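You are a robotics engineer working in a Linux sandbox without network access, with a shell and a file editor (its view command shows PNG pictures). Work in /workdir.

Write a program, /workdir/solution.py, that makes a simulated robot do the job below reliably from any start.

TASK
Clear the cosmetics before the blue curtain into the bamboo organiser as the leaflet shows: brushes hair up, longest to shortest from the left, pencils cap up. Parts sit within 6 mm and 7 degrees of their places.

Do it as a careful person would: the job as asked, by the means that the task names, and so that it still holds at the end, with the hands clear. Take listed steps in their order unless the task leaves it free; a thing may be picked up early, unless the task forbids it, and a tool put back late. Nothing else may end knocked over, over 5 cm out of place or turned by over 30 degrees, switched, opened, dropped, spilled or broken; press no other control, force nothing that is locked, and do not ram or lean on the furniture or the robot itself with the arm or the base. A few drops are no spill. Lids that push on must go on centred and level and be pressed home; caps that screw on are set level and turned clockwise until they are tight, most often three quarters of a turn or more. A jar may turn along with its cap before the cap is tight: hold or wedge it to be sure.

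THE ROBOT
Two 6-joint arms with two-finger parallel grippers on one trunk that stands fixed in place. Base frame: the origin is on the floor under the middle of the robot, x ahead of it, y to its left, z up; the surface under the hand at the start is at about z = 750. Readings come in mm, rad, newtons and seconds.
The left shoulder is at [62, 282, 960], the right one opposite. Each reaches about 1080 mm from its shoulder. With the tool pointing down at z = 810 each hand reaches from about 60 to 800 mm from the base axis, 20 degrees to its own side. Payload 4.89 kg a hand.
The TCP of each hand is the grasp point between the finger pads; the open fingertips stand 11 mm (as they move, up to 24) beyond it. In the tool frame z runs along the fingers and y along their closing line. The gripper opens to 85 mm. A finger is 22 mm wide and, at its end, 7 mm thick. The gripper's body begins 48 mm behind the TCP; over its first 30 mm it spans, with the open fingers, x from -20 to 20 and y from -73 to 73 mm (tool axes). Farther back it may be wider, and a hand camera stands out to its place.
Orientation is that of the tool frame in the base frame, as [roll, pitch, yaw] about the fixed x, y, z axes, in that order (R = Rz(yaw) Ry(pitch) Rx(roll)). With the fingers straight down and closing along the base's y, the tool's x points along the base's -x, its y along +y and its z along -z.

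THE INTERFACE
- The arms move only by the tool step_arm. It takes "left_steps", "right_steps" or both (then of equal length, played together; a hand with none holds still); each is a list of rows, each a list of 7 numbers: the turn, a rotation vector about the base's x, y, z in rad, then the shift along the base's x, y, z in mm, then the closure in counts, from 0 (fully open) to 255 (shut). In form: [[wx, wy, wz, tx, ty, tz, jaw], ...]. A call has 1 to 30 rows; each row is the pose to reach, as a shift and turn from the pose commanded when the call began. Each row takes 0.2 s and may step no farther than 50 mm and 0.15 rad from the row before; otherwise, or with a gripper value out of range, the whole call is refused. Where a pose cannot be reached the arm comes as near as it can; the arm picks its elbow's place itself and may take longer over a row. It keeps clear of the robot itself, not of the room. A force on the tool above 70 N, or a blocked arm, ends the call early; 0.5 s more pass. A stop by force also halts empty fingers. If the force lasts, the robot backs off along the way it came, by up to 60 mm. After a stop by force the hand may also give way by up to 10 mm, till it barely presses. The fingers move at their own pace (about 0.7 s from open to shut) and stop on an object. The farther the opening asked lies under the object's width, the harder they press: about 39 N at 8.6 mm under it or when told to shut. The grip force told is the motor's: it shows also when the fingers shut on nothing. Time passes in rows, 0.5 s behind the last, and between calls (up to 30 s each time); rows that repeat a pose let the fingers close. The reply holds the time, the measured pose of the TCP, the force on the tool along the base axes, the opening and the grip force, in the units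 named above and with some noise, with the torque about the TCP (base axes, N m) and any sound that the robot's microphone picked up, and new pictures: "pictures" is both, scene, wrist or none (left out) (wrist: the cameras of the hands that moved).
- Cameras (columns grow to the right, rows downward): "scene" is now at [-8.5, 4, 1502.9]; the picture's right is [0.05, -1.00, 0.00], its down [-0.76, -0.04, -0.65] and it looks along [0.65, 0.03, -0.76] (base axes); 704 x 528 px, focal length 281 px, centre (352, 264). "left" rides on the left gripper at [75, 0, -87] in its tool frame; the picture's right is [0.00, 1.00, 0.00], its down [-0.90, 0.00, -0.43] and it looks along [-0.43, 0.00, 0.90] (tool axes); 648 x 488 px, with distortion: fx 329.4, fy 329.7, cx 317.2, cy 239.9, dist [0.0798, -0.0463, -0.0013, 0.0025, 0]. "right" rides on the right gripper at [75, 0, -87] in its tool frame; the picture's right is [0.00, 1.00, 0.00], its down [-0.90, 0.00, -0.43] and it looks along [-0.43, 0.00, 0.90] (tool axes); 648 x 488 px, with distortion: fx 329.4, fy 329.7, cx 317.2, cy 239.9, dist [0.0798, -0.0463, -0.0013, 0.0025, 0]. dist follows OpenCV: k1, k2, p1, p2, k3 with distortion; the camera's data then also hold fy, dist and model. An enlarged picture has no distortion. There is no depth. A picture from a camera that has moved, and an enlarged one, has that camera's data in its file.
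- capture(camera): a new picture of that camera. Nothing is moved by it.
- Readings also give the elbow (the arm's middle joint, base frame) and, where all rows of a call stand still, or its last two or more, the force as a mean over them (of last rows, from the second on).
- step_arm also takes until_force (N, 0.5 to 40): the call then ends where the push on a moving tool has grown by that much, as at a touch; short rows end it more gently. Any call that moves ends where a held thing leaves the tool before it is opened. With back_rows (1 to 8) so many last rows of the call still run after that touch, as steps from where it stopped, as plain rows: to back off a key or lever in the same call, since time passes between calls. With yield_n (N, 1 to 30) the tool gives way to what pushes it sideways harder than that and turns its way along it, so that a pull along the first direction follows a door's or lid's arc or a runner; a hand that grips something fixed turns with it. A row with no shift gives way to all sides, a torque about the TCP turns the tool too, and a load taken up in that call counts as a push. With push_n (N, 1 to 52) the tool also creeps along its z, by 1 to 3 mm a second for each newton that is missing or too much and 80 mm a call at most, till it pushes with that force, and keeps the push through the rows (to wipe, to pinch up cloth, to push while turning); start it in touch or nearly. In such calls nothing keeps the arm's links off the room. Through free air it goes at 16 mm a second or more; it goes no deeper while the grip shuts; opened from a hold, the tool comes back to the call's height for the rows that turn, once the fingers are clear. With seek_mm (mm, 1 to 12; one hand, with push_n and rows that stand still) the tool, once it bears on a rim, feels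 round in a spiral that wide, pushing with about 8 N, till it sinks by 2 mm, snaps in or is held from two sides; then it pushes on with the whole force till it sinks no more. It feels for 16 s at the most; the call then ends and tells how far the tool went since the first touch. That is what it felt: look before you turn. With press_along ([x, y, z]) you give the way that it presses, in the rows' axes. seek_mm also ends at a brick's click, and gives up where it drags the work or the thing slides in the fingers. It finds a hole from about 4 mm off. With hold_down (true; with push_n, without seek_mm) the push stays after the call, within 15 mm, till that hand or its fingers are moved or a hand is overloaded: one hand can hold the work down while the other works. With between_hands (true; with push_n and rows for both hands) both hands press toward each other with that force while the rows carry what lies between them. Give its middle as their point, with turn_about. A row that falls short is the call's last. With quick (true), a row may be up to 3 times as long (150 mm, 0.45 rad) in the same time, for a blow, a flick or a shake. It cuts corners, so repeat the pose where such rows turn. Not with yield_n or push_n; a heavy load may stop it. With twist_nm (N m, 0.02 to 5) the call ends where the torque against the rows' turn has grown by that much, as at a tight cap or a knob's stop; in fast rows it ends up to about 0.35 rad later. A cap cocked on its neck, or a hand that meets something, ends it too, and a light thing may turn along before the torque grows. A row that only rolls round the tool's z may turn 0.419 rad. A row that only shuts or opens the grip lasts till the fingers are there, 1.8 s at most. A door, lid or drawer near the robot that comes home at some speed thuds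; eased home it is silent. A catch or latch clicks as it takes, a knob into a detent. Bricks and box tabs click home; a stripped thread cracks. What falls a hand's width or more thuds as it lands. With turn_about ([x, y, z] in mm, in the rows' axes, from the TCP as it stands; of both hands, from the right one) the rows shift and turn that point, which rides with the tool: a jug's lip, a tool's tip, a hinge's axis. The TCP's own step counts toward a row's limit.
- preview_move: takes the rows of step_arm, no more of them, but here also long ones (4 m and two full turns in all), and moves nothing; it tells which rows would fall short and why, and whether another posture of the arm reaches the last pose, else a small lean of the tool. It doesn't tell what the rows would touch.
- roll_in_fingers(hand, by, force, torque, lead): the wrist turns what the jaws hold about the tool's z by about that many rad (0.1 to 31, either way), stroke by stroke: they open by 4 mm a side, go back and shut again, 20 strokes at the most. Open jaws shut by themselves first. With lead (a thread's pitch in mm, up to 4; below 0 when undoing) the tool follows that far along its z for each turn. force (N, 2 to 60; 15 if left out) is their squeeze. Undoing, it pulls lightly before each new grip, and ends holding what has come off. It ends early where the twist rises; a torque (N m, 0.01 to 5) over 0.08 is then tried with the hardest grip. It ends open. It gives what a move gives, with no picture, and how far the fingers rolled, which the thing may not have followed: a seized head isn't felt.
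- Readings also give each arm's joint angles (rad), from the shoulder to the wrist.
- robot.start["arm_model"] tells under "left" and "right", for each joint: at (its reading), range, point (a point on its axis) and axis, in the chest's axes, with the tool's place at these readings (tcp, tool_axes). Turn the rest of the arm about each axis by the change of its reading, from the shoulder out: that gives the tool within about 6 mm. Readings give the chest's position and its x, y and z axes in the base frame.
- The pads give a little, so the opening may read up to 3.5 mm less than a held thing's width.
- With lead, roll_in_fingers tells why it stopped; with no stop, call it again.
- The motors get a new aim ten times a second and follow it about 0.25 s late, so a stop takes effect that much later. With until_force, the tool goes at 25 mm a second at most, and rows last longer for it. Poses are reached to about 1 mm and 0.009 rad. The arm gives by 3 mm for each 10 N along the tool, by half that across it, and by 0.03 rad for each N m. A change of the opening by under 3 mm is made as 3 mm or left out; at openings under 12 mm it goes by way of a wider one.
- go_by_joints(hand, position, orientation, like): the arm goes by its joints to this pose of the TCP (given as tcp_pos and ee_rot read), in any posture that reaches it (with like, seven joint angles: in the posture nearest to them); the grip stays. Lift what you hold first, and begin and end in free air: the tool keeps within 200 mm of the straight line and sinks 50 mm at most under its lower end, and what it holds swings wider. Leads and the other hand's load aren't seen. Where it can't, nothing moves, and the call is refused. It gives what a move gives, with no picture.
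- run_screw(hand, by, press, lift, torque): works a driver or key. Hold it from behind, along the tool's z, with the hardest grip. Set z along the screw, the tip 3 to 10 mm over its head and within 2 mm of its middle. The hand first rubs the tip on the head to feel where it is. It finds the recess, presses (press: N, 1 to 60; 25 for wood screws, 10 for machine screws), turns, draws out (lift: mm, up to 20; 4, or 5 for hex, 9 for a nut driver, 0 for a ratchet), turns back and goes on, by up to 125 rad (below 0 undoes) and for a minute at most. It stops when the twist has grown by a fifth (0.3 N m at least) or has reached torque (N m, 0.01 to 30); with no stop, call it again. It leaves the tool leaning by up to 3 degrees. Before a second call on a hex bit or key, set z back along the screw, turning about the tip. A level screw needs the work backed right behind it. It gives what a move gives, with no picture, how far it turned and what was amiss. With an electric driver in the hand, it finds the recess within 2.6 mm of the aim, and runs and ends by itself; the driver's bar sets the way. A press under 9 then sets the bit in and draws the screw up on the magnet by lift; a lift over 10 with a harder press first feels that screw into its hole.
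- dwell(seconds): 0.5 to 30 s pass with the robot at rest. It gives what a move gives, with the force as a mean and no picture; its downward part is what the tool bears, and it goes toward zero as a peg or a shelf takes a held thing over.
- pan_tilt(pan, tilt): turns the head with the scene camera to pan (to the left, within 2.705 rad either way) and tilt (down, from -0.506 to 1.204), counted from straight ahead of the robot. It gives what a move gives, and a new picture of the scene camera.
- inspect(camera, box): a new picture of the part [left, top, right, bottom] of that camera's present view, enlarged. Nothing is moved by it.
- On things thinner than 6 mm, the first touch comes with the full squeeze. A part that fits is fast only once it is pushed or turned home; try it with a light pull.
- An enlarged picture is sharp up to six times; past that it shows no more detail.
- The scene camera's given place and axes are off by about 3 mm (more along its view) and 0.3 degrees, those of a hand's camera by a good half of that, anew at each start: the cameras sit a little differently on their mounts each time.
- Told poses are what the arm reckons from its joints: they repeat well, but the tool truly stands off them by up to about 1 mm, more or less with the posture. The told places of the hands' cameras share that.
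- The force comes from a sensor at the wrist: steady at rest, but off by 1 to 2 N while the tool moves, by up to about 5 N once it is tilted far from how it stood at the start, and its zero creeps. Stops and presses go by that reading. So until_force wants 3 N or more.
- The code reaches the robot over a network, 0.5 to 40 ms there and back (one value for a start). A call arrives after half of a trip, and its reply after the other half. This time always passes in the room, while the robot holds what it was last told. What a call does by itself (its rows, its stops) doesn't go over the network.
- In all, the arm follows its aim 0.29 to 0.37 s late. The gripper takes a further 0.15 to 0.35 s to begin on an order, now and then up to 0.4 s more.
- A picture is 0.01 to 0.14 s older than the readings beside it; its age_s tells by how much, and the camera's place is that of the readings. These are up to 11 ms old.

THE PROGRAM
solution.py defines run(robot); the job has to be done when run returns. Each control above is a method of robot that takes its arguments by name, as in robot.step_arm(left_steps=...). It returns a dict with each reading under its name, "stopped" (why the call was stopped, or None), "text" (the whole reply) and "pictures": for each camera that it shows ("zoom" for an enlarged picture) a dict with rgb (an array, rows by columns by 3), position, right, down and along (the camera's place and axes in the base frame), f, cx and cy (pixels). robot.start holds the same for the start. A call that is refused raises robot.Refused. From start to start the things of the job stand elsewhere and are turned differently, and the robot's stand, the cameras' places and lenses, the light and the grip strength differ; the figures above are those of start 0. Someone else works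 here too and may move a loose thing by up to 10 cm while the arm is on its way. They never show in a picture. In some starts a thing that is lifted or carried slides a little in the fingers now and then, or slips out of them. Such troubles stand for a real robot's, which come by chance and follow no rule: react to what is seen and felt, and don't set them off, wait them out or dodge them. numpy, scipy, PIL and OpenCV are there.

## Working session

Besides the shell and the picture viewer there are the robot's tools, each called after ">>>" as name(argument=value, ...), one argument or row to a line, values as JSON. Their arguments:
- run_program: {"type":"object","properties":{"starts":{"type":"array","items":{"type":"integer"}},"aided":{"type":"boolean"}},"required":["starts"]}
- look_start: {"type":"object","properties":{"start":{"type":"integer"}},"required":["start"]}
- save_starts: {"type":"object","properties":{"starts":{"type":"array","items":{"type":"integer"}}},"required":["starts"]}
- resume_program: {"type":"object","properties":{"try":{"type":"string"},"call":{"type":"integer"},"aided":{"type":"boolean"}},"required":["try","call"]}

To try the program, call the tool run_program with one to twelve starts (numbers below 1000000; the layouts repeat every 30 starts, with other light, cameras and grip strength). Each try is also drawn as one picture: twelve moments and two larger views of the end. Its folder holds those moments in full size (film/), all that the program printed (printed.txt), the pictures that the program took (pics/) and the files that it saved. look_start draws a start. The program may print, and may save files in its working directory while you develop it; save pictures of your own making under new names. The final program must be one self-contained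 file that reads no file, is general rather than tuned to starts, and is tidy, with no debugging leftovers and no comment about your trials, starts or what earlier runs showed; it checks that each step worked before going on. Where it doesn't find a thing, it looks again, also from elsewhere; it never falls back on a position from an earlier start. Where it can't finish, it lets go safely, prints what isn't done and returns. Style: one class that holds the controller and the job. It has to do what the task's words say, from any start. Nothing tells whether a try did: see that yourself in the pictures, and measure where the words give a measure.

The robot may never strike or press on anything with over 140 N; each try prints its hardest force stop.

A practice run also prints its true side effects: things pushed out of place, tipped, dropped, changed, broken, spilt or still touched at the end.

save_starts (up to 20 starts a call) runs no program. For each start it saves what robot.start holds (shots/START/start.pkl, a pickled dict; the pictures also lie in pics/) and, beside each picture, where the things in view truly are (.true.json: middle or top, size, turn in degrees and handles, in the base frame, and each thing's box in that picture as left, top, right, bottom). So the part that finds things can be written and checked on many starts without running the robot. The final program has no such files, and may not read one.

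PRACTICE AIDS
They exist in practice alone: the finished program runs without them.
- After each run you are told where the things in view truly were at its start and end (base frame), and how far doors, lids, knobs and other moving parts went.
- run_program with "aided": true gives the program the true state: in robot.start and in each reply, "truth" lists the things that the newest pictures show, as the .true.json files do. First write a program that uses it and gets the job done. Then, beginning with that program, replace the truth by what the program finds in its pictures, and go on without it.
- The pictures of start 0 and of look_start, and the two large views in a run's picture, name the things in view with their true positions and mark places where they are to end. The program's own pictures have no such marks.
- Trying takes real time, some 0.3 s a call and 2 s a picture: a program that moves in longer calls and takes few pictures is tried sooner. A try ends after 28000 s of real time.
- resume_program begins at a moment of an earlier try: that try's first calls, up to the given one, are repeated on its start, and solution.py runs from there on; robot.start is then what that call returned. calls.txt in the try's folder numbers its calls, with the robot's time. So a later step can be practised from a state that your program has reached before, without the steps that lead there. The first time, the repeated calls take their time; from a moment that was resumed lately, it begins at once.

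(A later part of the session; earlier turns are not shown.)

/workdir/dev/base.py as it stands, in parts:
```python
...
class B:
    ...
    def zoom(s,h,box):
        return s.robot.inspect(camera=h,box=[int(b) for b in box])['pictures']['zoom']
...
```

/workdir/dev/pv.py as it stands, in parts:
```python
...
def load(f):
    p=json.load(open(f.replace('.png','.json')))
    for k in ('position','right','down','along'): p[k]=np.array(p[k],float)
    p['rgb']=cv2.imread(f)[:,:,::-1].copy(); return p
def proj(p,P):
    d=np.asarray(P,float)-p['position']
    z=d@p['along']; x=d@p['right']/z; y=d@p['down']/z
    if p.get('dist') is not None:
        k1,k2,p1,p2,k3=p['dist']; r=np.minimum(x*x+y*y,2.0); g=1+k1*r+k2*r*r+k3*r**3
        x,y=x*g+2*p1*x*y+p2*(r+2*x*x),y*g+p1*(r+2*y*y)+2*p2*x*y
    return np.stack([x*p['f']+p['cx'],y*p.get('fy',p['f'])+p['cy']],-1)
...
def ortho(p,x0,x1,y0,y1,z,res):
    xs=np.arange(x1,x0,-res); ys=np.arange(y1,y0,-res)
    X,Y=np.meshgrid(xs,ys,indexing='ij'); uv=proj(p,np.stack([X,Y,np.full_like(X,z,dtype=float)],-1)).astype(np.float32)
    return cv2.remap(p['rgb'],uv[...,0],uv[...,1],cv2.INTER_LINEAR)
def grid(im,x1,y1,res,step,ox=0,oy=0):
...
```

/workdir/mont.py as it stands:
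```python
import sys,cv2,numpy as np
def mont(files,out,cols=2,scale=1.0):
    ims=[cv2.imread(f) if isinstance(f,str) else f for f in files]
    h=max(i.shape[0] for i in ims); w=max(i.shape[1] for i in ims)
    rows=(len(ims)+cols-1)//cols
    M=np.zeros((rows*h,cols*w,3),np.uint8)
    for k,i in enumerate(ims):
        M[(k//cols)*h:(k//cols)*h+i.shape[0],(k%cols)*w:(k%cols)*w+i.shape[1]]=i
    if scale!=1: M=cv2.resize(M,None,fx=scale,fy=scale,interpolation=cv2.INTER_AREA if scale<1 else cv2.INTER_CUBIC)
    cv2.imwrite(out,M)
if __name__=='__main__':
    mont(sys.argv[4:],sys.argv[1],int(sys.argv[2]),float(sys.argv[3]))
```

>>> run_program(
  starts=[0,1,2,3,5,7,10,13,18,22,27,28],
  aided=true,
)

```text
start 0: the program ran to its end; ended at 28 s after 20 calls; force stops 0; side effects: none; picture: runs/009_start0/film.png
truly, at the start (base frame, mm): bamboo organiser middle [562.0, 365.0, 783.0], turned -90.0 degrees; face cream jar middle [696.0, -70.0, 770.0], turned -70.0 degrees; cleansing balm jar middle [698.0, -144.0, 767.0], turned -90.0 degrees; face powder jar middle [676.0, -216.0, 769.0], turned -100.0 degrees; foundation bottle middle [692.0, -18.0, 777.0], turned -84.0 degrees; toner bottle middle [516.0, -398.0, 827.0], turned 160.0 degrees; lotion pump bottle middle [722.0, -418.0, 822.0], turned 101.0 degrees; lip balm middle [599.0, 35.0, 757.0], turned -174.0 degrees; eyeliner pen middle [518.0, -132.0, 754.0], turned -31.0 degrees; eyebrow pencil middle [634.0, 165.0, 755.0], turned 65.0 degrees; lip liner middle [527.0, -12.0, 754.0], turned 178.0 degrees; powder brush middle [601.0, -117.0, 757.0], turned 91.0 degrees; eyeliner brush middle [604.0, 83.0, 753.0], turned -37.0 degrees; eyebrow brush middle [649.0, 19.0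, 756.0], turned -85.0 degrees; blush brush middle [665.0, -321.0, 757.0], turned 165.0 degrees; lip brush middle [595.0, -267.0, 753.0], turned 153.0 degrees
truly, at the end (base frame, mm): bamboo organiser middle [562.0, 365.0, 783.0], turned -90.0 degrees; face cream jar middle [696.0, -70.0, 770.0], turned -70.0 degrees; cleansing balm jar middle [698.0, -144.0, 767.0], turned -90.0 degrees; face powder jar middle [676.0, -216.0, 769.0], turned -100.0 degrees; foundation bottle middle [692.0, -18.0, 777.0], turned -84.0 degrees; toner bottle middle [516.0, -398.0, 827.0], turned 160.0 degrees; lotion pump bottle middle [722.0, -418.0, 822.0], turned 101.0 degrees; lip balm middle [599.0, 35.0, 757.0], turned -174.0 degrees; eyeliner pen middle [518.0, -132.0, 754.0], turned -31.0 degrees; eyebrow pencil middle [634.0, 165.0, 755.0], turned 65.0 degrees; lip liner middle [527.0, -12.0, 754.0], turned 178.0 degrees; powder brush middle [601.0, -117.0, 757.0], turned 91.0 degrees; eyeliner brush middle [604.0, 83.0, 753.0], turned -37.0 degrees; eyebrow brush middle [649.0, 19.0, 756.0], turned -85.0 degrees; blush brush middle [665.0, -321.0, 757.0], turned 165.0 degrees; lip brush middle [595.0, -267.0, 753.0], turned 153.0 degrees

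start 1: the program ran to its end; ended at 30 s after 20 calls; force stops 0; side effects: none; picture: runs/009_start1/film.png
truly, at the start (base frame, mm): bamboo organiser middle [662.0, 315.0, 783.0], turned -90.0 degrees; face cream jar middle [799.0, -134.0, 770.0], turned -60.0 degrees; cleansing balm jar middle [574.0, -22.0, 767.0], turned -168.0 degrees; face powder jar middle [776.0, -266.0, 769.0], turned -100.0 degrees; foundation bottle middle [792.0, -68.0, 777.0], turned -84.0 degrees; toner bottle middle [839.0, -497.0, 827.0], turned 159.0 degrees; lotion pump bottle middle [693.0, -409.0, 822.0], turned -4.0 degrees; lip balm middle [822.0, 112.0, 757.0], turned -147.0 degrees; eyeliner pen middle [677.0, -213.0, 754.0], turned -47.0 degrees; eyebrow pencil middle [732.0, 112.0, 755.0], turned 58.0 degrees; lip liner middle [671.0, -60.0, 754.0], turned -173.0 degrees; powder brush middle [718.0, -151.0, 757.0], turned 120.0 degrees; eyeliner brush middle [704.0, 33.0, 753.0], turned -37.0 degrees; eyebrow brush middle [749.0, -31.0, 756.0], turned -85.0 degrees; blush brush middle [781.0, -329.0, 757.0], turned 160.0 degrees; lip brush middle [644.0, -305.0, 753.0], turned 160.0 degrees
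truly, at the end (base frame, mm): bamboo organiser middle [662.0, 315.0, 783.0], turned -90.0 degrees; face cream jar middle [799.0, -134.0, 770.0], turned -60.0 degrees; cleansing balm jar middle [574.0, -22.0, 767.0], turned -168.0 degrees; face powder jar middle [776.0, -266.0, 769.0], turned -100.0 degrees; foundation bottle middle [792.0, -68.0, 777.0], turned -84.0 degrees; toner bottle middle [839.0, -497.0, 827.0], turned 159.0 degrees; lotion pump bottle middle [693.0, -409.0, 822.0], turned -4.0 degrees; lip balm middle [822.0, 112.0, 757.0], turned -147.0 degrees; eyeliner pen middle [677.0, -213.0, 754.0], turned -47.0 degrees; eyebrow pencil middle [732.0, 112.0, 755.0], turned 58.0 degrees; lip liner middle [671.0, -60.0, 754.0], turned -173.0 degrees; powder brush middle [718.0, -151.0, 757.0], turned 120.0 degrees; eyeliner brush middle [704.0, 33.0, 753.0], turned -37.0 degrees; eyebrow brush middle [749.0, -31.0, 756.0], turned -85.0 degrees; blush brush middle [781.0, -329.0, 757.0], turned 160.0 degrees; lip brush middle [644.0, -305.0, 753.0], turned 160.0 degrees

start 2: the program ran to its end; ended at 31 s after 20 calls; force stops 0; side effects: none; picture: runs/009_start2/film.png
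truly, at the start (base frame, mm): bamboo organiser middle [712.0, 265.0, 783.0], turned -90.0 degrees; face cream jar middle [635.0, 5.0, 770.0], turned 2.0 degrees; cleansing balm jar middle [848.0, -244.0, 767.0], turned -90.0 degrees; face powder jar middle [826.0, -316.0, 769.0], turned -100.0 degrees; foundation bottle middle [886.0, -140.0, 777.0], turned 129.0 degrees; toner bottle middle [728.0, -468.0, 827.0], turned -78.0 degrees; lotion pump bottle middle [881.0, -470.0, 822.0], turned 84.0 degrees; lip balm middle [749.0, -65.0, 757.0], turned -174.0 degrees; eyeliner pen middle [655.0, -226.0, 754.0], turned -56.0 degrees; eyebrow pencil middle [802.0, 63.0, 755.0], turned 64.0 degrees; lip liner middle [721.0, -110.0, 754.0], turned -173.0 degrees; powder brush middle [747.0, -200.0, 757.0], turned 122.0 degrees; eyeliner brush middle [754.0, -17.0, 753.0], turned -37.0 degrees; eyebrow brush middle [799.0, -81.0, 756.0], turned -85.0 degrees; blush brush middle [831.0, -379.0, 757.0], turned 160.0 degrees; lip brush middle [706.0, -362.0, 753.0], turned 141.0 degrees
truly, at the end (base frame, mm): bamboo organiser middle [712.0, 265.0, 783.0], turned -90.0 degrees; face cream jar middle [635.0, 5.0, 770.0], turned 2.0 degrees; cleansing balm jar middle [848.0, -244.0, 767.0], turned -90.0 degrees; face powder jar middle [826.0, -316.0, 769.0], turned -100.0 degrees; foundation bottle middle [886.0, -140.0, 777.0], turned 129.0 degrees; toner bottle middle [728.0, -468.0, 827.0], turned -78.0 degrees; lotion pump bottle middle [881.0, -470.0, 822.0], turned 84.0 degrees; lip balm middle [749.0, -65.0, 757.0], turned -174.0 degrees; eyeliner pen middle [655.0, -226.0, 754.0], turned -56.0 degrees; eyebrow pencil middle [802.0, 63.0, 755.0], turned 64.0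 degrees; lip liner middle [721.0, -110.0, 754.0], turned -173.0 degrees; powder brush middle [747.0, -200.0, 757.0], turned 122.0 degrees; eyeliner brush middle [754.0, -17.0, 753.0], turned -37.0 degrees; eyebrow brush middle [799.0, -81.0, 756.0], turned -85.0 degrees; blush brush middle [831.0, -379.0, 757.0], turned 160.0 degrees; lip brush middle [706.0, -362.0, 753.0], turned 141.0 degrees

start 3: the program ran to its end; ended at 30 s after 20 calls; force stops 0; side effects: none; picture: runs/009_start3/film.png
truly, at the start (base frame, mm): bamboo organiser middle [651.0, 418.0, 783.0], turned -90.0 degrees; face cream jar middle [796.0, -20.0, 770.0], turned -70.0 degrees; cleansing balm jar middle [798.0, -94.0, 767.0], turned -90.0 degrees; face powder jar middle [626.0, -340.0, 769.0], turned -46.0 degrees; foundation bottle middle [792.0, 32.0, 777.0], turned -84.0 degrees; toner bottle middle [830.0, -376.0, 827.0], turned 156.0 degrees; lotion pump bottle middle [831.0, -289.0, 822.0], turned -90.0 degrees; lip balm middle [699.0, 85.0, 757.0], turned -174.0 degrees; eyeliner pen middle [606.0, -56.0, 754.0], turned -24.0 degrees; eyebrow pencil middle [732.0, 212.0, 755.0], turned 58.0 degrees; lip liner middle [650.0, 41.0, 754.0], turned -180.0 degrees; powder brush middle [698.0, -55.0, 757.0], turned 122.0 degrees; eyeliner brush middle [704.0, 133.0, 753.0], turned -37.0 degrees; eyebrow brush middle [749.0, 69.0, 756.0], turned -85.0 degrees; blush brush middle [742.0, -197.0, 757.0], turned 158.0 degrees; lip brush middle [676.0, -216.0, 753.0], turned 169.0 degrees
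truly, at the end (base frame, mm): bamboo organiser middle [651.0, 418.0, 783.0], turned -90.0 degrees; face cream jar middle [796.0, -20.0, 770.0], turned -70.0 degrees; cleansing balm jar middle [798.0, -94.0, 767.0], turned -90.0 degrees; face powder jar middle [626.0, -340.0, 769.0], turned -46.0 degrees; foundation bottle middle [792.0, 32.0, 777.0], turned -84.0 degrees; toner bottle middle [830.0, -376.0, 827.0], turned 156.0 degrees; lotion pump bottle middle [831.0, -289.0, 822.0], turned -90.0 degrees; lip balm middle [699.0, 85.0, 757.0], turned -174.0 degrees; eyeliner pen middle [606.0, -56.0, 754.0], turned -24.0 degrees; eyebrow pencil middle [732.0, 212.0, 755.0], turned 58.0 degrees; lip liner middle [650.0, 41.0, 754.0], turned -180.0 degrees; powder brush middle [698.0, -55.0, 757.0], turned 122.0 degrees; eyeliner brush middle [704.0, 133.0, 753.0], turned -37.0 degrees; eyebrow brush middle [749.0, 69.0, 756.0], turned -85.0 degrees; blush brush middle [742.0, -197.0, 757.0], turned 158.0 degrees; lip brush middle [676.0, -216.0, 753.0], turned 169.0 degrees

start 5: the program ran to its end; ended at 30 s after 20 calls; force stops 0; side effects: none; picture: runs/009_start5/film.png
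truly, at the start (base frame, mm): bamboo organiser middle [662.0, 315.0, 783.0], turned -90.0 degrees; face cream jar middle [795.0, -120.0, 770.0], turned -70.0 degrees; cleansing balm jar middle [798.0, -194.0, 767.0], turned -90.0 degrees; face powder jar middle [706.0, -444.0, 769.0], turned 108.0 degrees; foundation bottle middle [792.0, -68.0, 777.0], turned -84.0 degrees; toner bottle middle [845.0, -487.0, 827.0], turned -83.0 degrees; lotion pump bottle middle [831.0, -389.0, 822.0], turned -90.0 degrees; lip balm middle [699.0, -15.0, 757.0], turned -174.0 degrees; eyeliner pen middle [607.0, -199.0, 754.0], turned -19.0 degrees; eyebrow pencil middle [732.0, 112.0, 755.0], turned 58.0 degrees; lip liner middle [671.0, -55.0, 754.0], turned 178.0 degrees; powder brush middle [686.0, -171.0, 757.0], turned 114.0 degrees; eyeliner brush middle [704.0, 33.0, 753.0], turned -37.0 degrees; eyebrow brush middle [749.0, -31.0, 756.0], turned -85.0 degrees; blush brush middle [781.0, -329.0, 757.0], turned 160.0 degrees; lip brush middle [686.0, -338.0, 753.0], turned 173.0 degrees
truly, at the end (base frame, mm): bamboo organiser middle [662.0, 315.0, 783.0], turned -90.0 degrees; face cream jar middle [795.0, -120.0, 770.0], turned -70.0 degrees; cleansing balm jar middle [798.0, -194.0, 767.0], turned -90.0 degrees; face powder jar middle [706.0, -444.0, 769.0], turned 108.0 degrees; foundation bottle middle [792.0, -68.0, 777.0], turned -84.0 degrees; toner bottle middle [845.0, -487.0, 827.0], turned -83.0 degrees; lotion pump bottle middle [831.0, -389.0, 822.0], turned -90.0 degrees; lip balm middle [699.0, -15.0, 757.0], turned -174.0 degrees; eyeliner pen middle [607.0, -199.0, 754.0], turned -19.0 degrees; eyebrow pencil middle [732.0, 112.0, 755.0], turned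 58.0 degrees; lip liner middle [671.0, -55.0, 754.0], turned 178.0 degrees; powder brush middle [686.0, -171.0, 757.0], turned 114.0 degrees; eyeliner brush middle [704.0, 33.0, 753.0], turned -37.0 degrees; eyebrow brush middle [749.0, -31.0, 756.0], turned -85.0 degrees; blush brush middle [781.0, -329.0, 757.0], turned 160.0 degrees; lip brush middle [686.0, -338.0, 753.0], turned 173.0 degrees

start 7: the program ran to its end; ended at 29 s after 20 calls; force stops 0; side effects: none; picture: runs/009_start7/film.png
truly, at the start (base frame, mm): bamboo organiser middle [612.0, 365.0, 783.0], turned -90.0 degrees; face cream jar middle [771.0, -82.0, 770.0], turned -77.0 degrees; cleansing balm jar middle [763.0, -155.0, 767.0], turned -97.0 degrees; face powder jar middle [523.0, -234.0, 769.0], turned 179.0 degrees; foundation bottle middle [742.0, -18.0, 777.0], turned -84.0 degrees; toner bottle middle [767.0, -439.0, 827.0], turned -97.0 degrees; lotion pump bottle middle [782.0, -344.0, 822.0], turned -91.0 degrees; lip balm middle [649.0, 35.0, 757.0], turned -174.0 degrees; eyeliner pen middle [555.0, -145.0, 754.0], turned -24.0 degrees; eyebrow pencil middle [722.0, 169.0, 755.0], turned 74.0 degrees; lip liner middle [621.0, -10.0, 754.0], turned -173.0 degrees; powder brush middle [648.0, -113.0, 757.0], turned 116.0 degrees; eyeliner brush middle [654.0, 83.0, 753.0], turned -37.0 degrees; eyebrow brush middle [699.0, 19.0, 756.0], turned -85.0 degrees; blush brush middle [698.0, -263.0, 757.0], turned 166.0 degrees; lip brush middle [645.0, -267.0, 753.0], turned 158.0 degrees
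truly, at the end (base frame, mm): bamboo organiser middle [612.0, 365.0, 783.0], turned -90.0 degrees; face cream jar middle [771.0, -82.0, 770.0], turned -77.0 degrees; cleansing balm jar middle [763.0, -155.0, 767.0], turned -97.0 degrees; face powder jar middle [523.0, -234.0, 769.0], turned 179.0 degrees; foundation bottle middle [742.0, -18.0, 777.0], turned -84.0 degrees; toner bottle middle [767.0, -439.0, 827.0], turned -97.0 degrees; lotion pump bottle middle [782.0, -344.0, 822.0], turned -91.0 degrees; lip balm middle [649.0, 35.0, 757.0], turned -174.0 degrees; eyeliner pen middle [555.0, -145.0, 754.0], turned -24.0 degrees; eyebrow pencil middle [722.0, 169.0, 755.0], turned 74.0 degrees; lip liner middle [621.0, -10.0, 754.0], turned -173.0 degrees; powder brush middle [648.0, -113.0, 757.0], turned 116.0 degrees; eyeliner brush middle [654.0, 83.0, 753.0], turned -37.0 degrees; eyebrow brush middle [699.0, 19.0, 756.0], turned -85.0 degrees; blush brush middle [698.0, -263.0, 757.0], turned 166.0 degrees; lip brush middle [645.0, -267.0, 753.0], turned 158.0 degrees

start 10: the program ran to its end; ended at 29 s after 20 calls; force stops 0; side effects: none; picture: runs/009_start10/film.png
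truly, at the start (base frame, mm): bamboo organiser middle [662.0, 365.0, 783.0], turned -90.0 degrees; face cream jar middle [571.0, -57.0, 770.0], turned 5.0 degrees; cleansing balm jar middle [806.0, -94.0, 767.0], turned -93.0 degrees; face powder jar middle [685.0, -381.0, 769.0], turned -115.0 degrees; foundation bottle middle [808.0, -18.0, 777.0], turned -85.0 degrees; toner bottle middle [834.0, -445.0, 827.0], turned -109.0 degrees; lotion pump bottle middle [838.0, -342.0, 822.0], turned -87.0 degrees; lip balm middle [699.0, 35.0, 757.0], turned -174.0 degrees; eyeliner pen middle [630.0, -163.0, 754.0], turned -36.0 degrees; eyebrow pencil middle [732.0, 162.0, 755.0], turned 58.0 degrees; lip liner middle [671.0, -10.0, 754.0], turned -173.0 degrees; powder brush middle [716.0, -116.0, 757.0], turned 120.0 degrees; eyeliner brush middle [704.0, 83.0, 753.0], turned -37.0 degrees; eyebrow brush middle [749.0, 19.0, 756.0], turned -85.0 degrees; blush brush middle [758.0, -267.0, 757.0], turned 165.0 degrees; lip brush middle [690.0, -263.0, 753.0], turned 151.0 degrees
truly, at the end (base frame, mm): bamboo organiser middle [662.0, 365.0, 783.0], turned -90.0 degrees; face cream jar middle [571.0, -57.0, 770.0], turned 5.0 degrees; cleansing balm jar middle [806.0, -94.0, 767.0], turned -93.0 degrees; face powder jar middle [685.0, -381.0, 769.0], turned -115.0 degrees; foundation bottle middle [808.0, -18.0, 777.0], turned -85.0 degrees; toner bottle middle [834.0, -445.0, 827.0], turned -109.0 degrees; lotion pump bottle middle [838.0, -342.0, 822.0], turned -87.0 degrees; lip balm middle [699.0, 35.0, 757.0], turned -174.0 degrees; eyeliner pen middle [630.0, -163.0, 754.0], turned -36.0 degrees; eyebrow pencil middle [732.0, 162.0, 755.0], turned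 58.0 degrees; lip liner middle [671.0, -10.0, 754.0], turned -173.0 degrees; powder brush middle [716.0, -116.0, 757.0], turned 120.0 degrees; eyeliner brush middle [704.0, 83.0, 753.0], turned -37.0 degrees; eyebrow brush middle [749.0, 19.0, 756.0], turned -85.0 degrees; blush brush middle [758.0, -267.0, 757.0], turned 165.0 degrees; lip brush middle [690.0, -263.0, 753.0], turned 151.0 degrees

start 13: the program ran to its end; ended at 29 s after 20 calls; force stops 0; side effects: none; picture: runs/009_start13/film.png
truly, at the start (base frame, mm): bamboo organiser middle [512.0, 315.0, 783.0], turned -90.0 degrees; face cream jar middle [645.0, -120.0, 770.0], turned -70.0 degrees; cleansing balm jar middle [648.0, -194.0, 767.0], turned -90.0 degrees; face powder jar middle [626.0, -266.0, 769.0], turned -100.0 degrees; foundation bottle middle [642.0, -68.0, 777.0], turned -84.0 degrees; toner bottle middle [617.0, -440.0, 827.0], turned 177.0 degrees; lotion pump bottle middle [475.0, -425.0, 822.0], turned 59.0 degrees; lip balm middle [459.0, 21.0, 757.0], turned 174.0 degrees; eyeliner pen middle [463.0, -140.0, 754.0], turned -73.0 degrees; eyebrow pencil middle [605.0, 115.0, 755.0], turned 70.0 degrees; lip liner middle [453.0, -64.0, 754.0], turned -180.0 degrees; powder brush middle [568.0, -151.0, 757.0], turned 120.0 degrees; eyeliner brush middle [554.0, 33.0, 753.0], turned -37.0 degrees; eyebrow brush middle [599.0, -31.0, 756.0], turned -85.0 degrees; blush brush middle [631.0, -329.0, 757.0], turned 160.0 degrees; lip brush middle [496.0, -332.0, 753.0], turned 158.0 degrees
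truly, at the end (base frame, mm): bamboo organiser middle [512.0, 315.0, 783.0], turned -90.0 degrees; face cream jar middle [645.0, -120.0, 770.0], turned -70.0 degrees; cleansing balm jar middle [648.0, -194.0, 767.0], turned -90.0 degrees; face powder jar middle [626.0, -266.0, 769.0], turned -100.0 degrees; foundation bottle middle [642.0, -68.0, 777.0], turned -84.0 degrees; toner bottle middle [617.0, -440.0, 827.0], turned 177.0 degrees; lotion pump bottle middle [475.0, -425.0, 822.0], turned 59.0 degrees; lip balm middle [459.0, 21.0, 757.0], turned 174.0 degrees; eyeliner pen middle [463.0, -140.0, 754.0], turned -73.0 degrees; eyebrow pencil middle [605.0, 115.0, 755.0], turned 70.0 degrees; lip liner middle [453.0, -64.0, 754.0], turned -180.0 degrees; powder brush middle [568.0, -151.0, 757.0], turned 120.0 degrees; eyeliner brush middle [554.0, 33.0, 753.0], turned -37.0 degrees; eyebrow brush middle [599.0, -31.0, 756.0], turned -85.0 degrees; blush brush middle [631.0, -329.0, 757.0], turned 160.0 degrees; lip brush middle [496.0, -332.0, 753.0], turned 158.0 degrees

start 18: the program ran to its end; ended at 29 s after 20 calls; force stops 0; side effects: none; picture: runs/009_start18/film.png
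truly, at the start (base frame, mm): bamboo organiser middle [562.0, 265.0, 783.0], turned -90.0 degrees; face cream jar middle [472.0, 11.0, 770.0], turned -94.0 degrees; cleansing balm jar middle [698.0, -244.0, 767.0], turned -90.0 degrees; face powder jar middle [676.0, -316.0, 769.0], turned -100.0 degrees; foundation bottle middle [730.0, -162.0, 777.0], turned -81.0 degrees; toner bottle middle [740.0, -491.0, 827.0], turned -29.0 degrees; lotion pump bottle middle [558.0, -480.0, 822.0], turned 101.0 degrees; lip balm middle [599.0, -65.0, 757.0], turned -174.0 degrees; eyeliner pen middle [537.0, -175.0, 754.0], turned -40.0 degrees; eyebrow pencil middle [632.0, 63.0, 755.0], turned 60.0 degrees; lip liner middle [571.0, -110.0, 754.0], turned -173.0 degrees; powder brush middle [618.0, -201.0, 757.0], turned 120.0 degrees; eyeliner brush middle [604.0, -17.0, 753.0], turned -37.0 degrees; eyebrow brush middle [649.0, -81.0, 756.0], turned -85.0 degrees; blush brush middle [687.0, -380.0, 757.0], turned 169.0 degrees; lip brush middle [549.0, -370.0, 753.0], turned 141.0 degrees
truly, at the end (base frame, mm): bamboo organiser middle [562.0, 265.0, 783.0], turned -90.0 degrees; face cream jar middle [472.0, 11.0, 770.0], turned -94.0 degrees; cleansing balm jar middle [698.0, -244.0, 767.0], turned -90.0 degrees; face powder jar middle [676.0, -316.0, 769.0], turned -100.0 degrees; foundation bottle middle [730.0, -162.0, 777.0], turned -81.0 degrees; toner bottle middle [740.0, -491.0, 827.0], turned -29.0 degrees; lotion pump bottle middle [558.0, -480.0, 822.0], turned 101.0 degrees; lip balm middle [599.0, -65.0, 757.0], turned -174.0 degrees; eyeliner pen middle [537.0, -175.0, 754.0], turned -40.0 degrees; eyebrow pencil middle [632.0, 63.0, 755.0],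 turned 60.0 degrees; lip liner middle [571.0, -110.0, 754.0], turned -173.0 degrees; powder brush middle [618.0, -201.0, 757.0], turned 120.0 degrees; eyeliner brush middle [604.0, -17.0, 753.0], turned -37.0 degrees; eyebrow brush middle [649.0, -81.0, 756.0], turned -85.0 degrees; blush brush middle [687.0, -380.0, 757.0], turned 169.0 degrees; lip brush middle [549.0, -370.0, 753.0], turned 141.0 degrees

start 22: the program ran to its end; ended at 29 s after 20 calls; force stops 0; side effects: none; picture: runs/009_start22/film.png
truly, at the start (base frame, mm): bamboo organiser middle [562.0, 315.0, 783.0], turned -90.0 degrees; face cream jar middle [480.0, 81.0, 770.0], turned 171.0 degrees; cleansing balm jar middle [698.0, -194.0, 767.0], turned -90.0 degrees; face powder jar middle [676.0, -266.0, 769.0], turned -100.0 degrees; foundation bottle middle [728.0, -98.0, 777.0], turned -88.0 degrees; toner bottle middle [639.0, -414.0, 827.0], turned -99.0 degrees; lotion pump bottle middle [514.0, -437.0, 822.0], turned 33.0 degrees; lip balm middle [599.0, -15.0, 757.0], turned -174.0 degrees; eyeliner pen middle [519.0, -184.0, 754.0], turned -36.0 degrees; eyebrow pencil middle [663.0, 106.0, 755.0], turned 77.0 degrees; lip liner middle [571.0, -60.0, 754.0], turned -173.0 degrees; powder brush middle [597.0, -164.0, 757.0], turned 111.0 degrees; eyeliner brush middle [604.0, 33.0, 753.0], turned -37.0 degrees; eyebrow brush middle [649.0, -31.0, 756.0], turned -85.0 degrees; blush brush middle [681.0, -329.0, 757.0], turned 160.0 degrees; lip brush middle [550.0, -342.0, 753.0], turned 169.0 degrees
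truly, at the end (base frame, mm): bamboo organiser middle [562.0, 315.0, 783.0], turned -90.0 degrees; face cream jar middle [480.0, 81.0, 770.0], turned 171.0 degrees; cleansing balm jar middle [698.0, -194.0, 767.0], turned -90.0 degrees; face powder jar middle [676.0, -266.0, 769.0], turned -100.0 degrees; foundation bottle middle [728.0, -98.0, 777.0], turned -88.0 degrees; toner bottle middle [639.0, -414.0, 827.0], turned -99.0 degrees; lotion pump bottle middle [514.0, -437.0, 822.0], turned 33.0 degrees; lip balm middle [599.0, -15.0, 757.0], turned -174.0 degrees; eyeliner pen middle [519.0, -184.0, 754.0], turned -36.0 degrees; eyebrow pencil middle [663.0, 106.0, 755.0], turned 77.0 degrees; lip liner middle [571.0, -60.0, 754.0], turned -173.0 degrees; powder brush middle [597.0, -164.0, 757.0], turned 111.0 degrees; eyeliner brush middle [604.0, 33.0, 753.0], turned -37.0 degrees; eyebrow brush middle [649.0, -31.0, 756.0], turned -85.0 degrees; blush brush middle [681.0, -329.0, 757.0], turned 160.0 degrees; lip brush middle [550.0, -342.0, 753.0], turned 169.0 degrees

start 27: the program ran to its end; ended at 28 s after 20 calls; force stops 0; side effects: none; picture: runs/009_start27/film.png
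truly, at the start (base frame, mm): bamboo organiser middle [512.0, 415.0, 783.0], turned -90.0 degrees; face cream jar middle [645.0, -20.0, 770.0], turned -70.0 degrees; cleansing balm jar middle [648.0, -94.0, 767.0], turned -90.0 degrees; face powder jar middle [626.0, -166.0, 769.0], turned -100.0 degrees; foundation bottle middle [699.0, -17.0, 777.0], turned -93.0 degrees; toner bottle middle [682.0, -315.0, 827.0], turned 116.0 degrees; lotion pump bottle middle [451.0, -315.0, 822.0], turned -174.0 degrees; lip balm middle [475.0, 95.0, 757.0], turned -167.0 degrees; eyeliner pen middle [455.0, -125.0, 754.0], turned -24.0 degrees; eyebrow pencil middle [582.0, 212.0, 755.0], turned 58.0 degrees; lip liner middle [510.0, 41.0, 754.0], turned 180.0 degrees; powder brush middle [549.0, -68.0, 757.0], turned 101.0 degrees; eyeliner brush middle [554.0, 133.0, 753.0], turned -37.0 degrees; eyebrow brush middle [599.0, 69.0, 756.0], turned -85.0 degrees; blush brush middle [619.0, -204.0, 757.0], turned 180.0 degrees; lip brush middle [568.0, -271.0, 753.0], turned 144.0 degrees
truly, at the end (base frame, mm): bamboo organiser middle [512.0, 415.0, 783.0], turned -90.0 degrees; face cream jar middle [645.0, -20.0, 770.0], turned -70.0 degrees; cleansing balm jar middle [648.0, -94.0, 767.0], turned -90.0 degrees; face powder jar middle [626.0, -166.0, 769.0], turned -100.0 degrees; foundation bottle middle [699.0, -17.0, 777.0], turned -93.0 degrees; toner bottle middle [682.0, -315.0, 827.0], turned 116.0 degrees; lotion pump bottle middle [451.0, -315.0, 822.0], turned -174.0 degrees; lip balm middle [475.0, 95.0, 757.0], turned -167.0 degrees; eyeliner pen middle [455.0, -125.0, 754.0], turned -24.0 degrees; eyebrow pencil middle [582.0, 212.0, 755.0], turned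 58.0 degrees; lip liner middle [510.0, 41.0, 754.0], turned 180.0 degrees; powder brush middle [549.0, -68.0, 757.0], turned 101.0 degrees; eyeliner brush middle [554.0, 133.0, 753.0], turned -37.0 degrees; eyebrow brush middle [599.0, 69.0, 756.0], turned -85.0 degrees; blush brush middle [619.0, -204.0, 757.0], turned 180.0 degrees; lip brush middle [568.0, -271.0, 753.0], turned 144.0 degrees

start 28: the program ran to its end; ended at 31 s after 20 calls; force stops 0; side effects: none; picture: runs/009_start28/film.png
truly, at the start (base frame, mm): bamboo organiser middle [712.0, 315.0, 783.0], turned -90.0 degrees; face cream jar middle [633.0, 86.0, 770.0], turned 11.0 degrees; cleansing balm jar middle [859.0, -176.0, 767.0], turned -83.0 degrees; face powder jar middle [777.0, -443.0, 769.0], turned -75.0 degrees; foundation bottle middle [884.0, -86.0, 777.0], turned -60.0 degrees; toner bottle middle [885.0, -478.0, 827.0], turned -108.0 degrees; lotion pump bottle middle [881.0, -389.0, 822.0], turned -90.0 degrees; lip balm middle [749.0, -15.0, 757.0], turned -174.0 degrees; eyeliner pen middle [666.0, -126.0, 754.0], turned -17.0 degrees; eyebrow pencil middle [816.0, 116.0, 755.0], turned 72.0 degrees; lip liner middle [721.0, -60.0, 754.0], turned -173.0 degrees; powder brush middle [753.0, -162.0, 757.0], turned 110.0 degrees; eyeliner brush middle [754.0, 33.0, 753.0], turned -37.0 degrees; eyebrow brush middle [799.0, -31.0, 756.0], turned -85.0 degrees; blush brush middle [833.0, -329.0, 757.0], turned 161.0 degrees; lip brush middle [763.0, -332.0, 753.0], turned 158.0 degrees
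truly, at the end (base frame, mm): bamboo organiser middle [712.0, 315.0, 783.0], turned -90.0 degrees; face cream jar middle [633.0, 86.0, 770.0], turned 11.0 degrees; cleansing balm jar middle [859.0, -176.0, 767.0], turned -83.0 degrees; face powder jar middle [777.0, -443.0, 769.0], turned -75.0 degrees; foundation bottle middle [884.0, -86.0, 777.0], turned -60.0 degrees; toner bottle middle [885.0, -478.0, 827.0], turned -108.0 degrees; lotion pump bottle middle [881.0, -389.0, 822.0], turned -90.0 degrees; lip balm middle [749.0, -15.0, 757.0], turned -174.0 degrees; eyeliner pen middle [666.0, -126.0, 754.0], turned -17.0 degrees; eyebrow pencil middle [816.0, 116.0, 755.0], turned 72.0 degrees; lip liner middle [721.0, -60.0, 754.0], turned -173.0 degrees; powder brush middle [753.0, -162.0, 757.0], turned 110.0 degrees; eyeliner brush middle [754.0, 33.0, 753.0], turned -37.0 degrees; eyebrow brush middle [799.0, -31.0, 756.0], turned -85.0 degrees; blush brush middle [833.0, -329.0, 757.0], turned 161.0 degrees; lip brush middle [763.0, -332.0, 753.0], turned 158.0 degrees
```

```bash
cd /workdir; ls runs; ls runs/*start28/pics
```

```text
002_start1
004_start1
005_start1
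006_start1
007_start1
008_start1
009_start0
009_start1
009_start10
009_start13
009_start18
009_start2
009_start22
009_start27
009_start28
009_start3
009_start5
009_start7
000_left.json
000_left.png
000_right.json
000_right.png
000_scene.json
000_scene.png
003_scene.json
003_scene.png
004_zoom.json
004_zoom.png
005_zoom.json
005_zoom.png
006_left.json
006_left.png
007_zoom.json
007_zoom.png
008_left.json
008_left.png
010_zoom.json
010_zoom.png
011_left.json
011_left.png
012_zoom.json
012_zoom.png
013_left.json
013_left.png
015_zoom.json
015_zoom.png
016_left.json
016_left.png
017_zoom.json
017_zoom.png
020_right.json
020_right.png
021_zoom.json
021_zoom.png
022_right.json
022_right.png
024_zoom.json
024_zoom.png
```

```bash
cd /workdir
p=runs/009_start7/pics; python3 mont.py pics/a.png 3 0.8 $p/003_scene.png $p/00[457]_zoom.png $p/01[0257]_zoom.png $p/02[14]_zoom.png $p/016_left.png $p/022_right.png
```

```text
[ WARN:0@0.073] global loadsave.cpp:275 findDecoder imread_('runs/009_start7/pics/016_left.png'): can't open/read file: check file path/integrity
Traceback (most recent call last):
  File "/workdir/mont.py", line 12, in <module>
    mont(sys.argv[4:],sys.argv[1],int(sys.argv[2]),float(sys.argv[3]))
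    ~~~~^^^^^^^^^^^^^^^^^^^^^^^^^^^^^^^^^^^^^^^^^^^^^^^^^^^^^^^^^^^^^^
  File "/workdir/mont.py", line 4, in mont
    h=max(i.shape[0] for i in ims); w=max(i.shape[1] for i in ims)
  File "/workdir/mont.py", line 4, in <genexpr>
    h=max(i.shape[0] for i in ims); w=max(i.shape[1] for i in ims)
          ^^^^^^^
AttributeError: 'NoneType' object has no attribute 'shape'
```

View /workdir/pics/a.png

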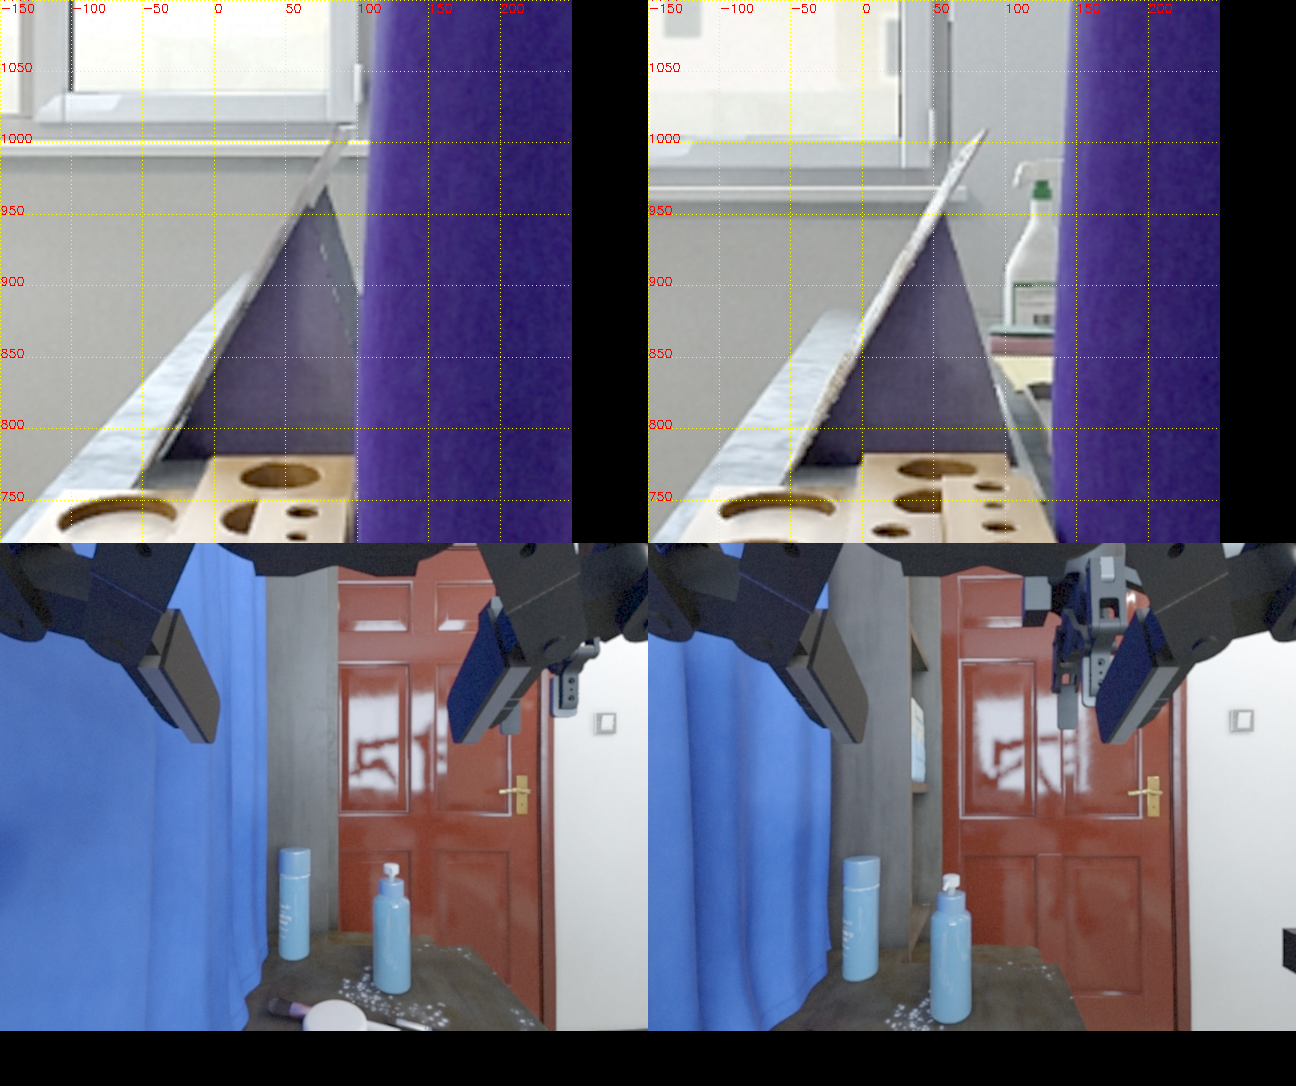

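```bash
cd /workdir; p=runs/009_start7/pics; python3 mont.py pics/a.png 3 0.75 $p/*_zoom.png
```

```text
(no output)
```

View /workdir/pics/a.png

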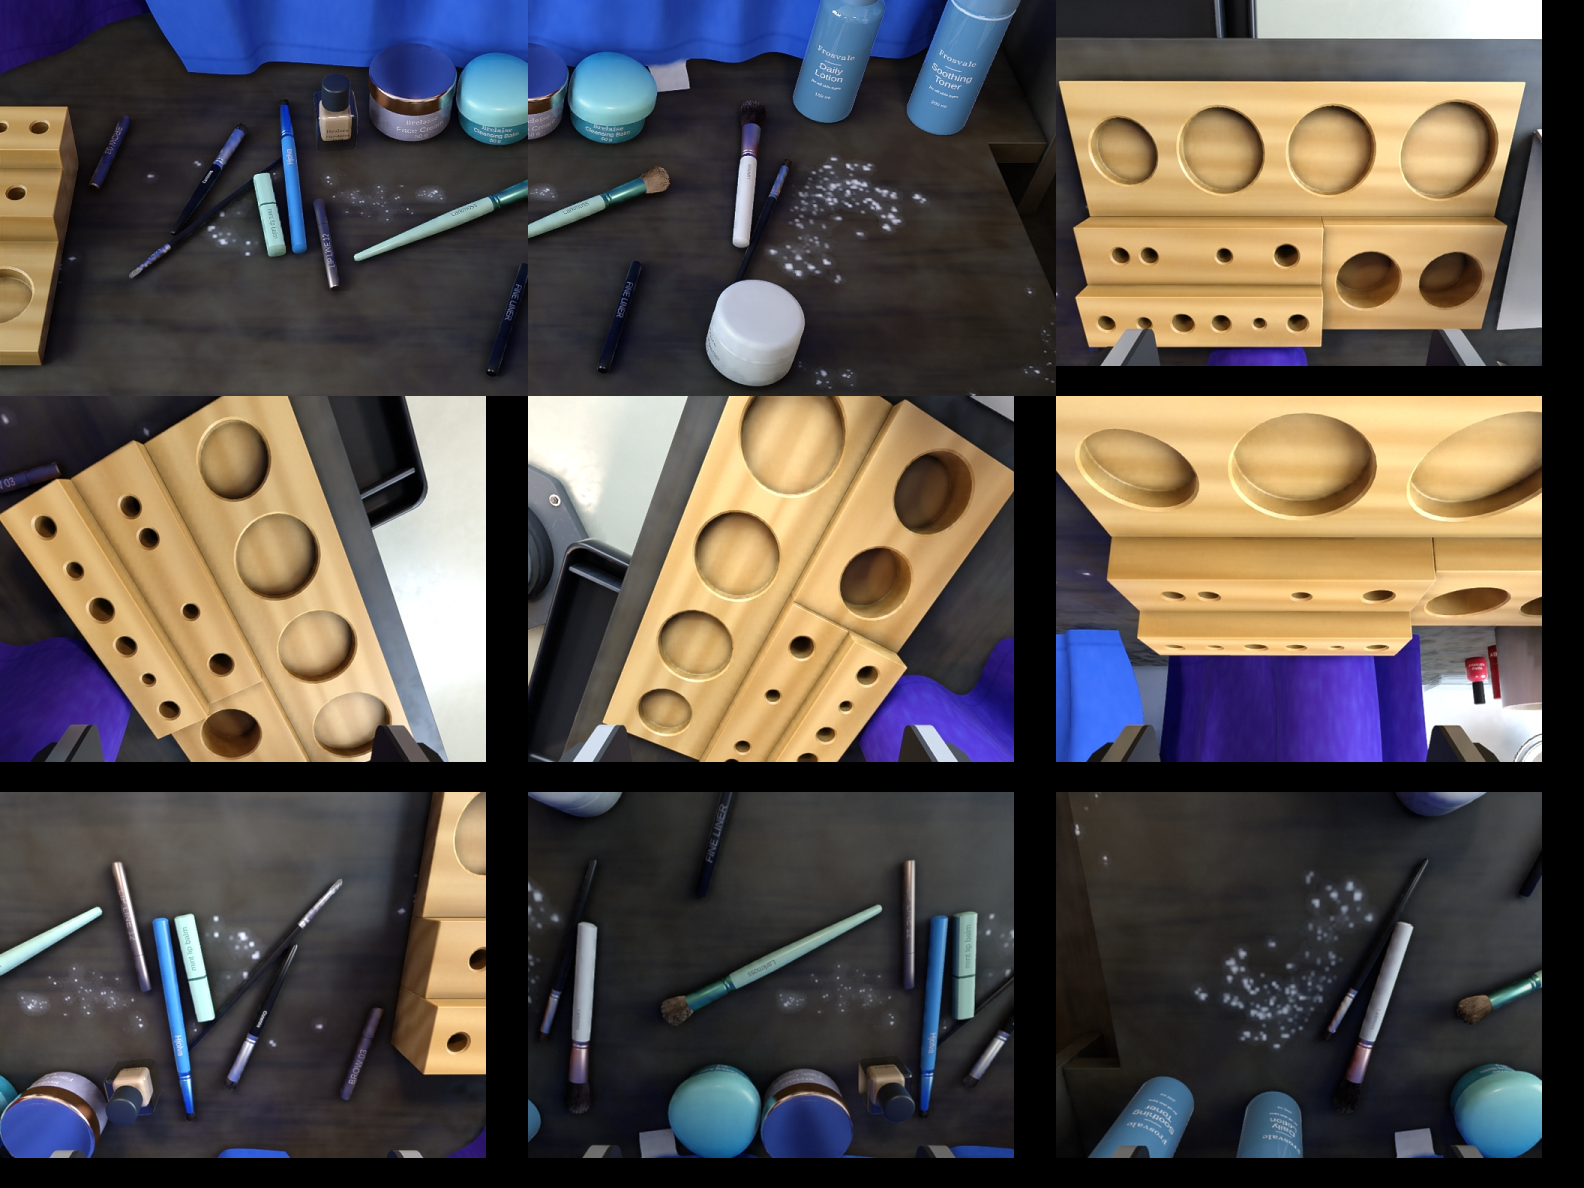

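```bash
cd /workdir; cat > dev/t6.py <<'E'
import sys; sys.path+=['.','dev']
from pv import *; from mont import mont
from scipy.optimize import least_squares
from scipy.ndimage import map_coordinates, gaussian_filter
from scipy.spatial.transform import Rotation as Rot
import re
def truth(s):
    d={}
    for c in ('scene','left','right'):
        for t in json.load(open(f'shots/{s%30}/pics/000_{c}.true.json'))['things']: d[t['name']]=t
    return d
H=np.array([[75,2,7,815],[75,-29,4,815],[75,-60,7,815],[75,-90,8,815],[75,-120,5,815],[75,-150,6,815],
 [25,-5,9,795],[25,-56,5,795],[25,-112,6,795],[25,-133,6,795],[50,126,26,790],[50,61,26,790]],float)
H[:,1]+=1
starts=[0,1,2,3,5,7,10,13,18,22,27,28]
D=[]
for s in starts:
    fs=sorted(glob.glob(f'runs/009_start{s}/pics/*zoom.png'))[2:5]
    ps=[load(f) for f in fs]
    for p in ps: p['g']=gaussian_filter(np.log(p['rgb'][...,0]+15.),0.8)
    D.append((np.array(truth(s)['bamboo organiser']['centre'][:2]+[0]),ps))
def cor(p,m):
    A=np.column_stack([p['right'],p['down'],p['along']]); q=dict(p)
    q['position']=p['position']+A@m[:3]; A=A@Rot.from_rotvec(m[3:]/200).as_matrix()
    q['right'],q['down'],q['along']=A.T; return q
ang=np.linspace(0,2*np.pi,24,endpoint=False)
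def ring(H,o,v,dr=0):
    P=np.stack([H[:,0,None]+(H[:,2,None]+dr)*np.cos(ang),H[:,1,None]+(H[:,2,None]+dr)*np.sin(ang),H[:,3,None]+0*ang],-1).reshape(-1,3)
    return P@Rot.from_rotvec([0,0,v[2]/150]).as_matrix().T+o+[v[0],v[1],0]
V=np.zeros((len(D),9))
for it,rng in enumerate((4,3,2,1.5,1.2)):
    obs=[]
    for (o,ps),v in zip(D,V):
        ob=[]
        for p in ps:
            q=cor(p,v[3:]); ds=np.arange(-rng,rng+.01,.1)
            uv=np.stack([proj(q,ring(H,o,v,d)) for d in ds],1)
            g=map_coordinates(p['g'],[uv[...,1]-.5,uv[...,0]-.5],order=1,cval=np.nan)
            dg=np.gradient(g,axis=1)*10; ok=np.isfinite(dg).all(1); dg=np.nan_to_num(dg)
            k=dg.argmax(1); i=np.arange(len(k)); ok&=(dg[i,k]>.25)&(k>0)&(k<len(ds)-1)&(uv[:,0,1]<430)
            n=uv[:,-1]-uv[:,0]; n/=np.linalg.norm(n,axis=1)[:,None]
            ob.append((ok,uv[i,k],n))
        obs.append(ob)
    def unpack(x):
        h=H.copy(); h[:,:3]=x[:36].reshape(12,3); h[:6,3]=815; h[6:10,3]=x[36]; h[10:,3]=x[37]
        return h,x[38:].reshape(-1,9)
    def res(x):
        h,vv=unpack(x); R=[]
        for (o,ps),v,ob in zip(D,vv,obs):
            P=ring(h,o,v)
            for p,(ok,uv,n) in zip(ps,ob): R.append(((proj(cor(p,v[3:]),P[ok])-uv[ok])*n[ok]).sum(1))
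            R.append(v*np.array([1,1,1,.5,.5,.5,1,1,1])*.6)
        return np.concatenate(R)
    x0=np.r_[H[:,:3].ravel(),H[6,3],H[10,3],V.ravel()]
    r=least_squares(res,x0,loss='soft_l1',f_scale=.7,max_nfev=8); H,V=unpack(r.x); print(it,np.median(abs(r.fun)),len(r.fun))
np.set_printoptions(suppress=True,linewidth=150)
print(H.round(2)); print(V.round(2)); print(V.mean(0).round(2),V.std(0).round(2))
import pickle; pickle.dump((H,dict(zip(starts,V))),open('dev/cal.pkl','wb'))
ims=[]
for z in (766,816):
  acc=[]
  for (o,ps),v in zip(D,V):
    for p in ps[:1]:
        acc.append(ortho(cor(p,v[3:]),o[0]+v[0]-105,o[0]+v[0]+105,o[1]+v[1]-175,o[1]+v[1]+175,z,.25))
  im=np.mean(acc,0).astype(np.uint8)[:,:,::-1]; cv2.imwrite(f'pics/org{z}.png',im)
  ims.append(grid(im,105,175,.25,10)[:420] if z==816 else grid(im,105,175,.25,10)[400:])
mont(ims,'pics/a.png',1)
E
time python3 dev/t6.py
```

```text
0 0.48901078557999145 6958
1 0.2390880016002017 7143
2 0.2175183907515874 7214
3 0.20104321757482396 7156
4 0.19603382106331468 7175
[[  77.43    4.37    7.9   815.  ]
 [  77.47  -26.81    4.66  815.  ]
 [  77.6   -58.03    7.31  815.  ]
 [  77.71  -89.25    8.54  815.  ]
 [  77.79 -120.48    5.3   815.  ]
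 [  77.88 -151.72    6.57  815.  ]
 [  26.18   -4.86    9.48  794.8 ]
 [  26.3   -55.2     5.85  794.8 ]
 [  26.54 -115.63    6.51  794.8 ]
 [  26.59 -138.83    6.54  794.8 ]
 [  51.94  135.21   26.4   788.61]
 [  52.17   64.69   26.88  788.61]]
[[-1.06 -0.3   0.36 -1.81  0.02 -1.14 -0.17  0.55 -0.34]
 [ 0.58 -0.12 -1.66  1.11  1.69 -4.31  0.35  0.04  1.6 ]
 [ 0.99 -1.19 -0.66 -1.66  0.81 -1.44 -0.12  0.39 -0.14]
 [ 1.09  0.09 -0.23  0.94  0.13 -7.36  0.1   0.19 -0.54]
 [ 0.04  1.29  0.73  0.84  0.77 -3.22  0.48  0.19 -1.13]
 [-0.96  0.07 -2.14  0.35  0.02 -1.59  0.66 -0.28  2.19]
 [ 1.79 -0.92  0.62 -1.22  0.73 -3.02  0.67 -0.05 -1.26]
 [-0.57  0.14 -0.88  0.31  0.03 -1.85  0.19 -0.48  0.22]
 [-0.59  0.34 -1.17  1.14 -0.07 -1.88  0.89 -0.18  0.7 ]
 [ 0.39  0.7  -0.78  1.64  2.52 -1.07 -0.02  0.25  0.4 ]
 [-0.26 -0.12 -0.3  -0.84 -1.38  0.74  0.21  0.59 -0.34]
 [-0.74  0.01 -1.09  1.1  -1.27 -1.22 -0.07 -0.5   0.88]]
[ 0.06 -0.   -0.6   0.16  0.34 -2.28  0.26  0.06  0.19] [0.87 0.62 0.84 1.16 1.05 1.96 0.33 0.35 0.99]Traceback (most recent call last):
  File "/workdir/dev/t6.py", line 65, in <module>
    im=np.mean(acc,0).astype(np.uint8)[:,:,::-1]; cv2.imwrite(f'pics/org{z}.png',im)
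       ~~~~~~~^^^^^^^
    return _methods._mean(a, axis=axis, dtype=dtype,
           ~~~~~~~~~~~~~~^^^^^^^^^^^^^^^^^^^^^^^^^^^
                          out=out, **kwargs)
                          ^^^^^^^^^^^^^^^^^^
    arr = asanyarray(a)
ValueError: setting an array element with a sequence. The requested array has an inhomogeneous shape after 1 dimensions. The detected shape was (12,) + inhomogeneous part.

real	0m11.180s
user	0m16.234s
sys	0m0.424s
```

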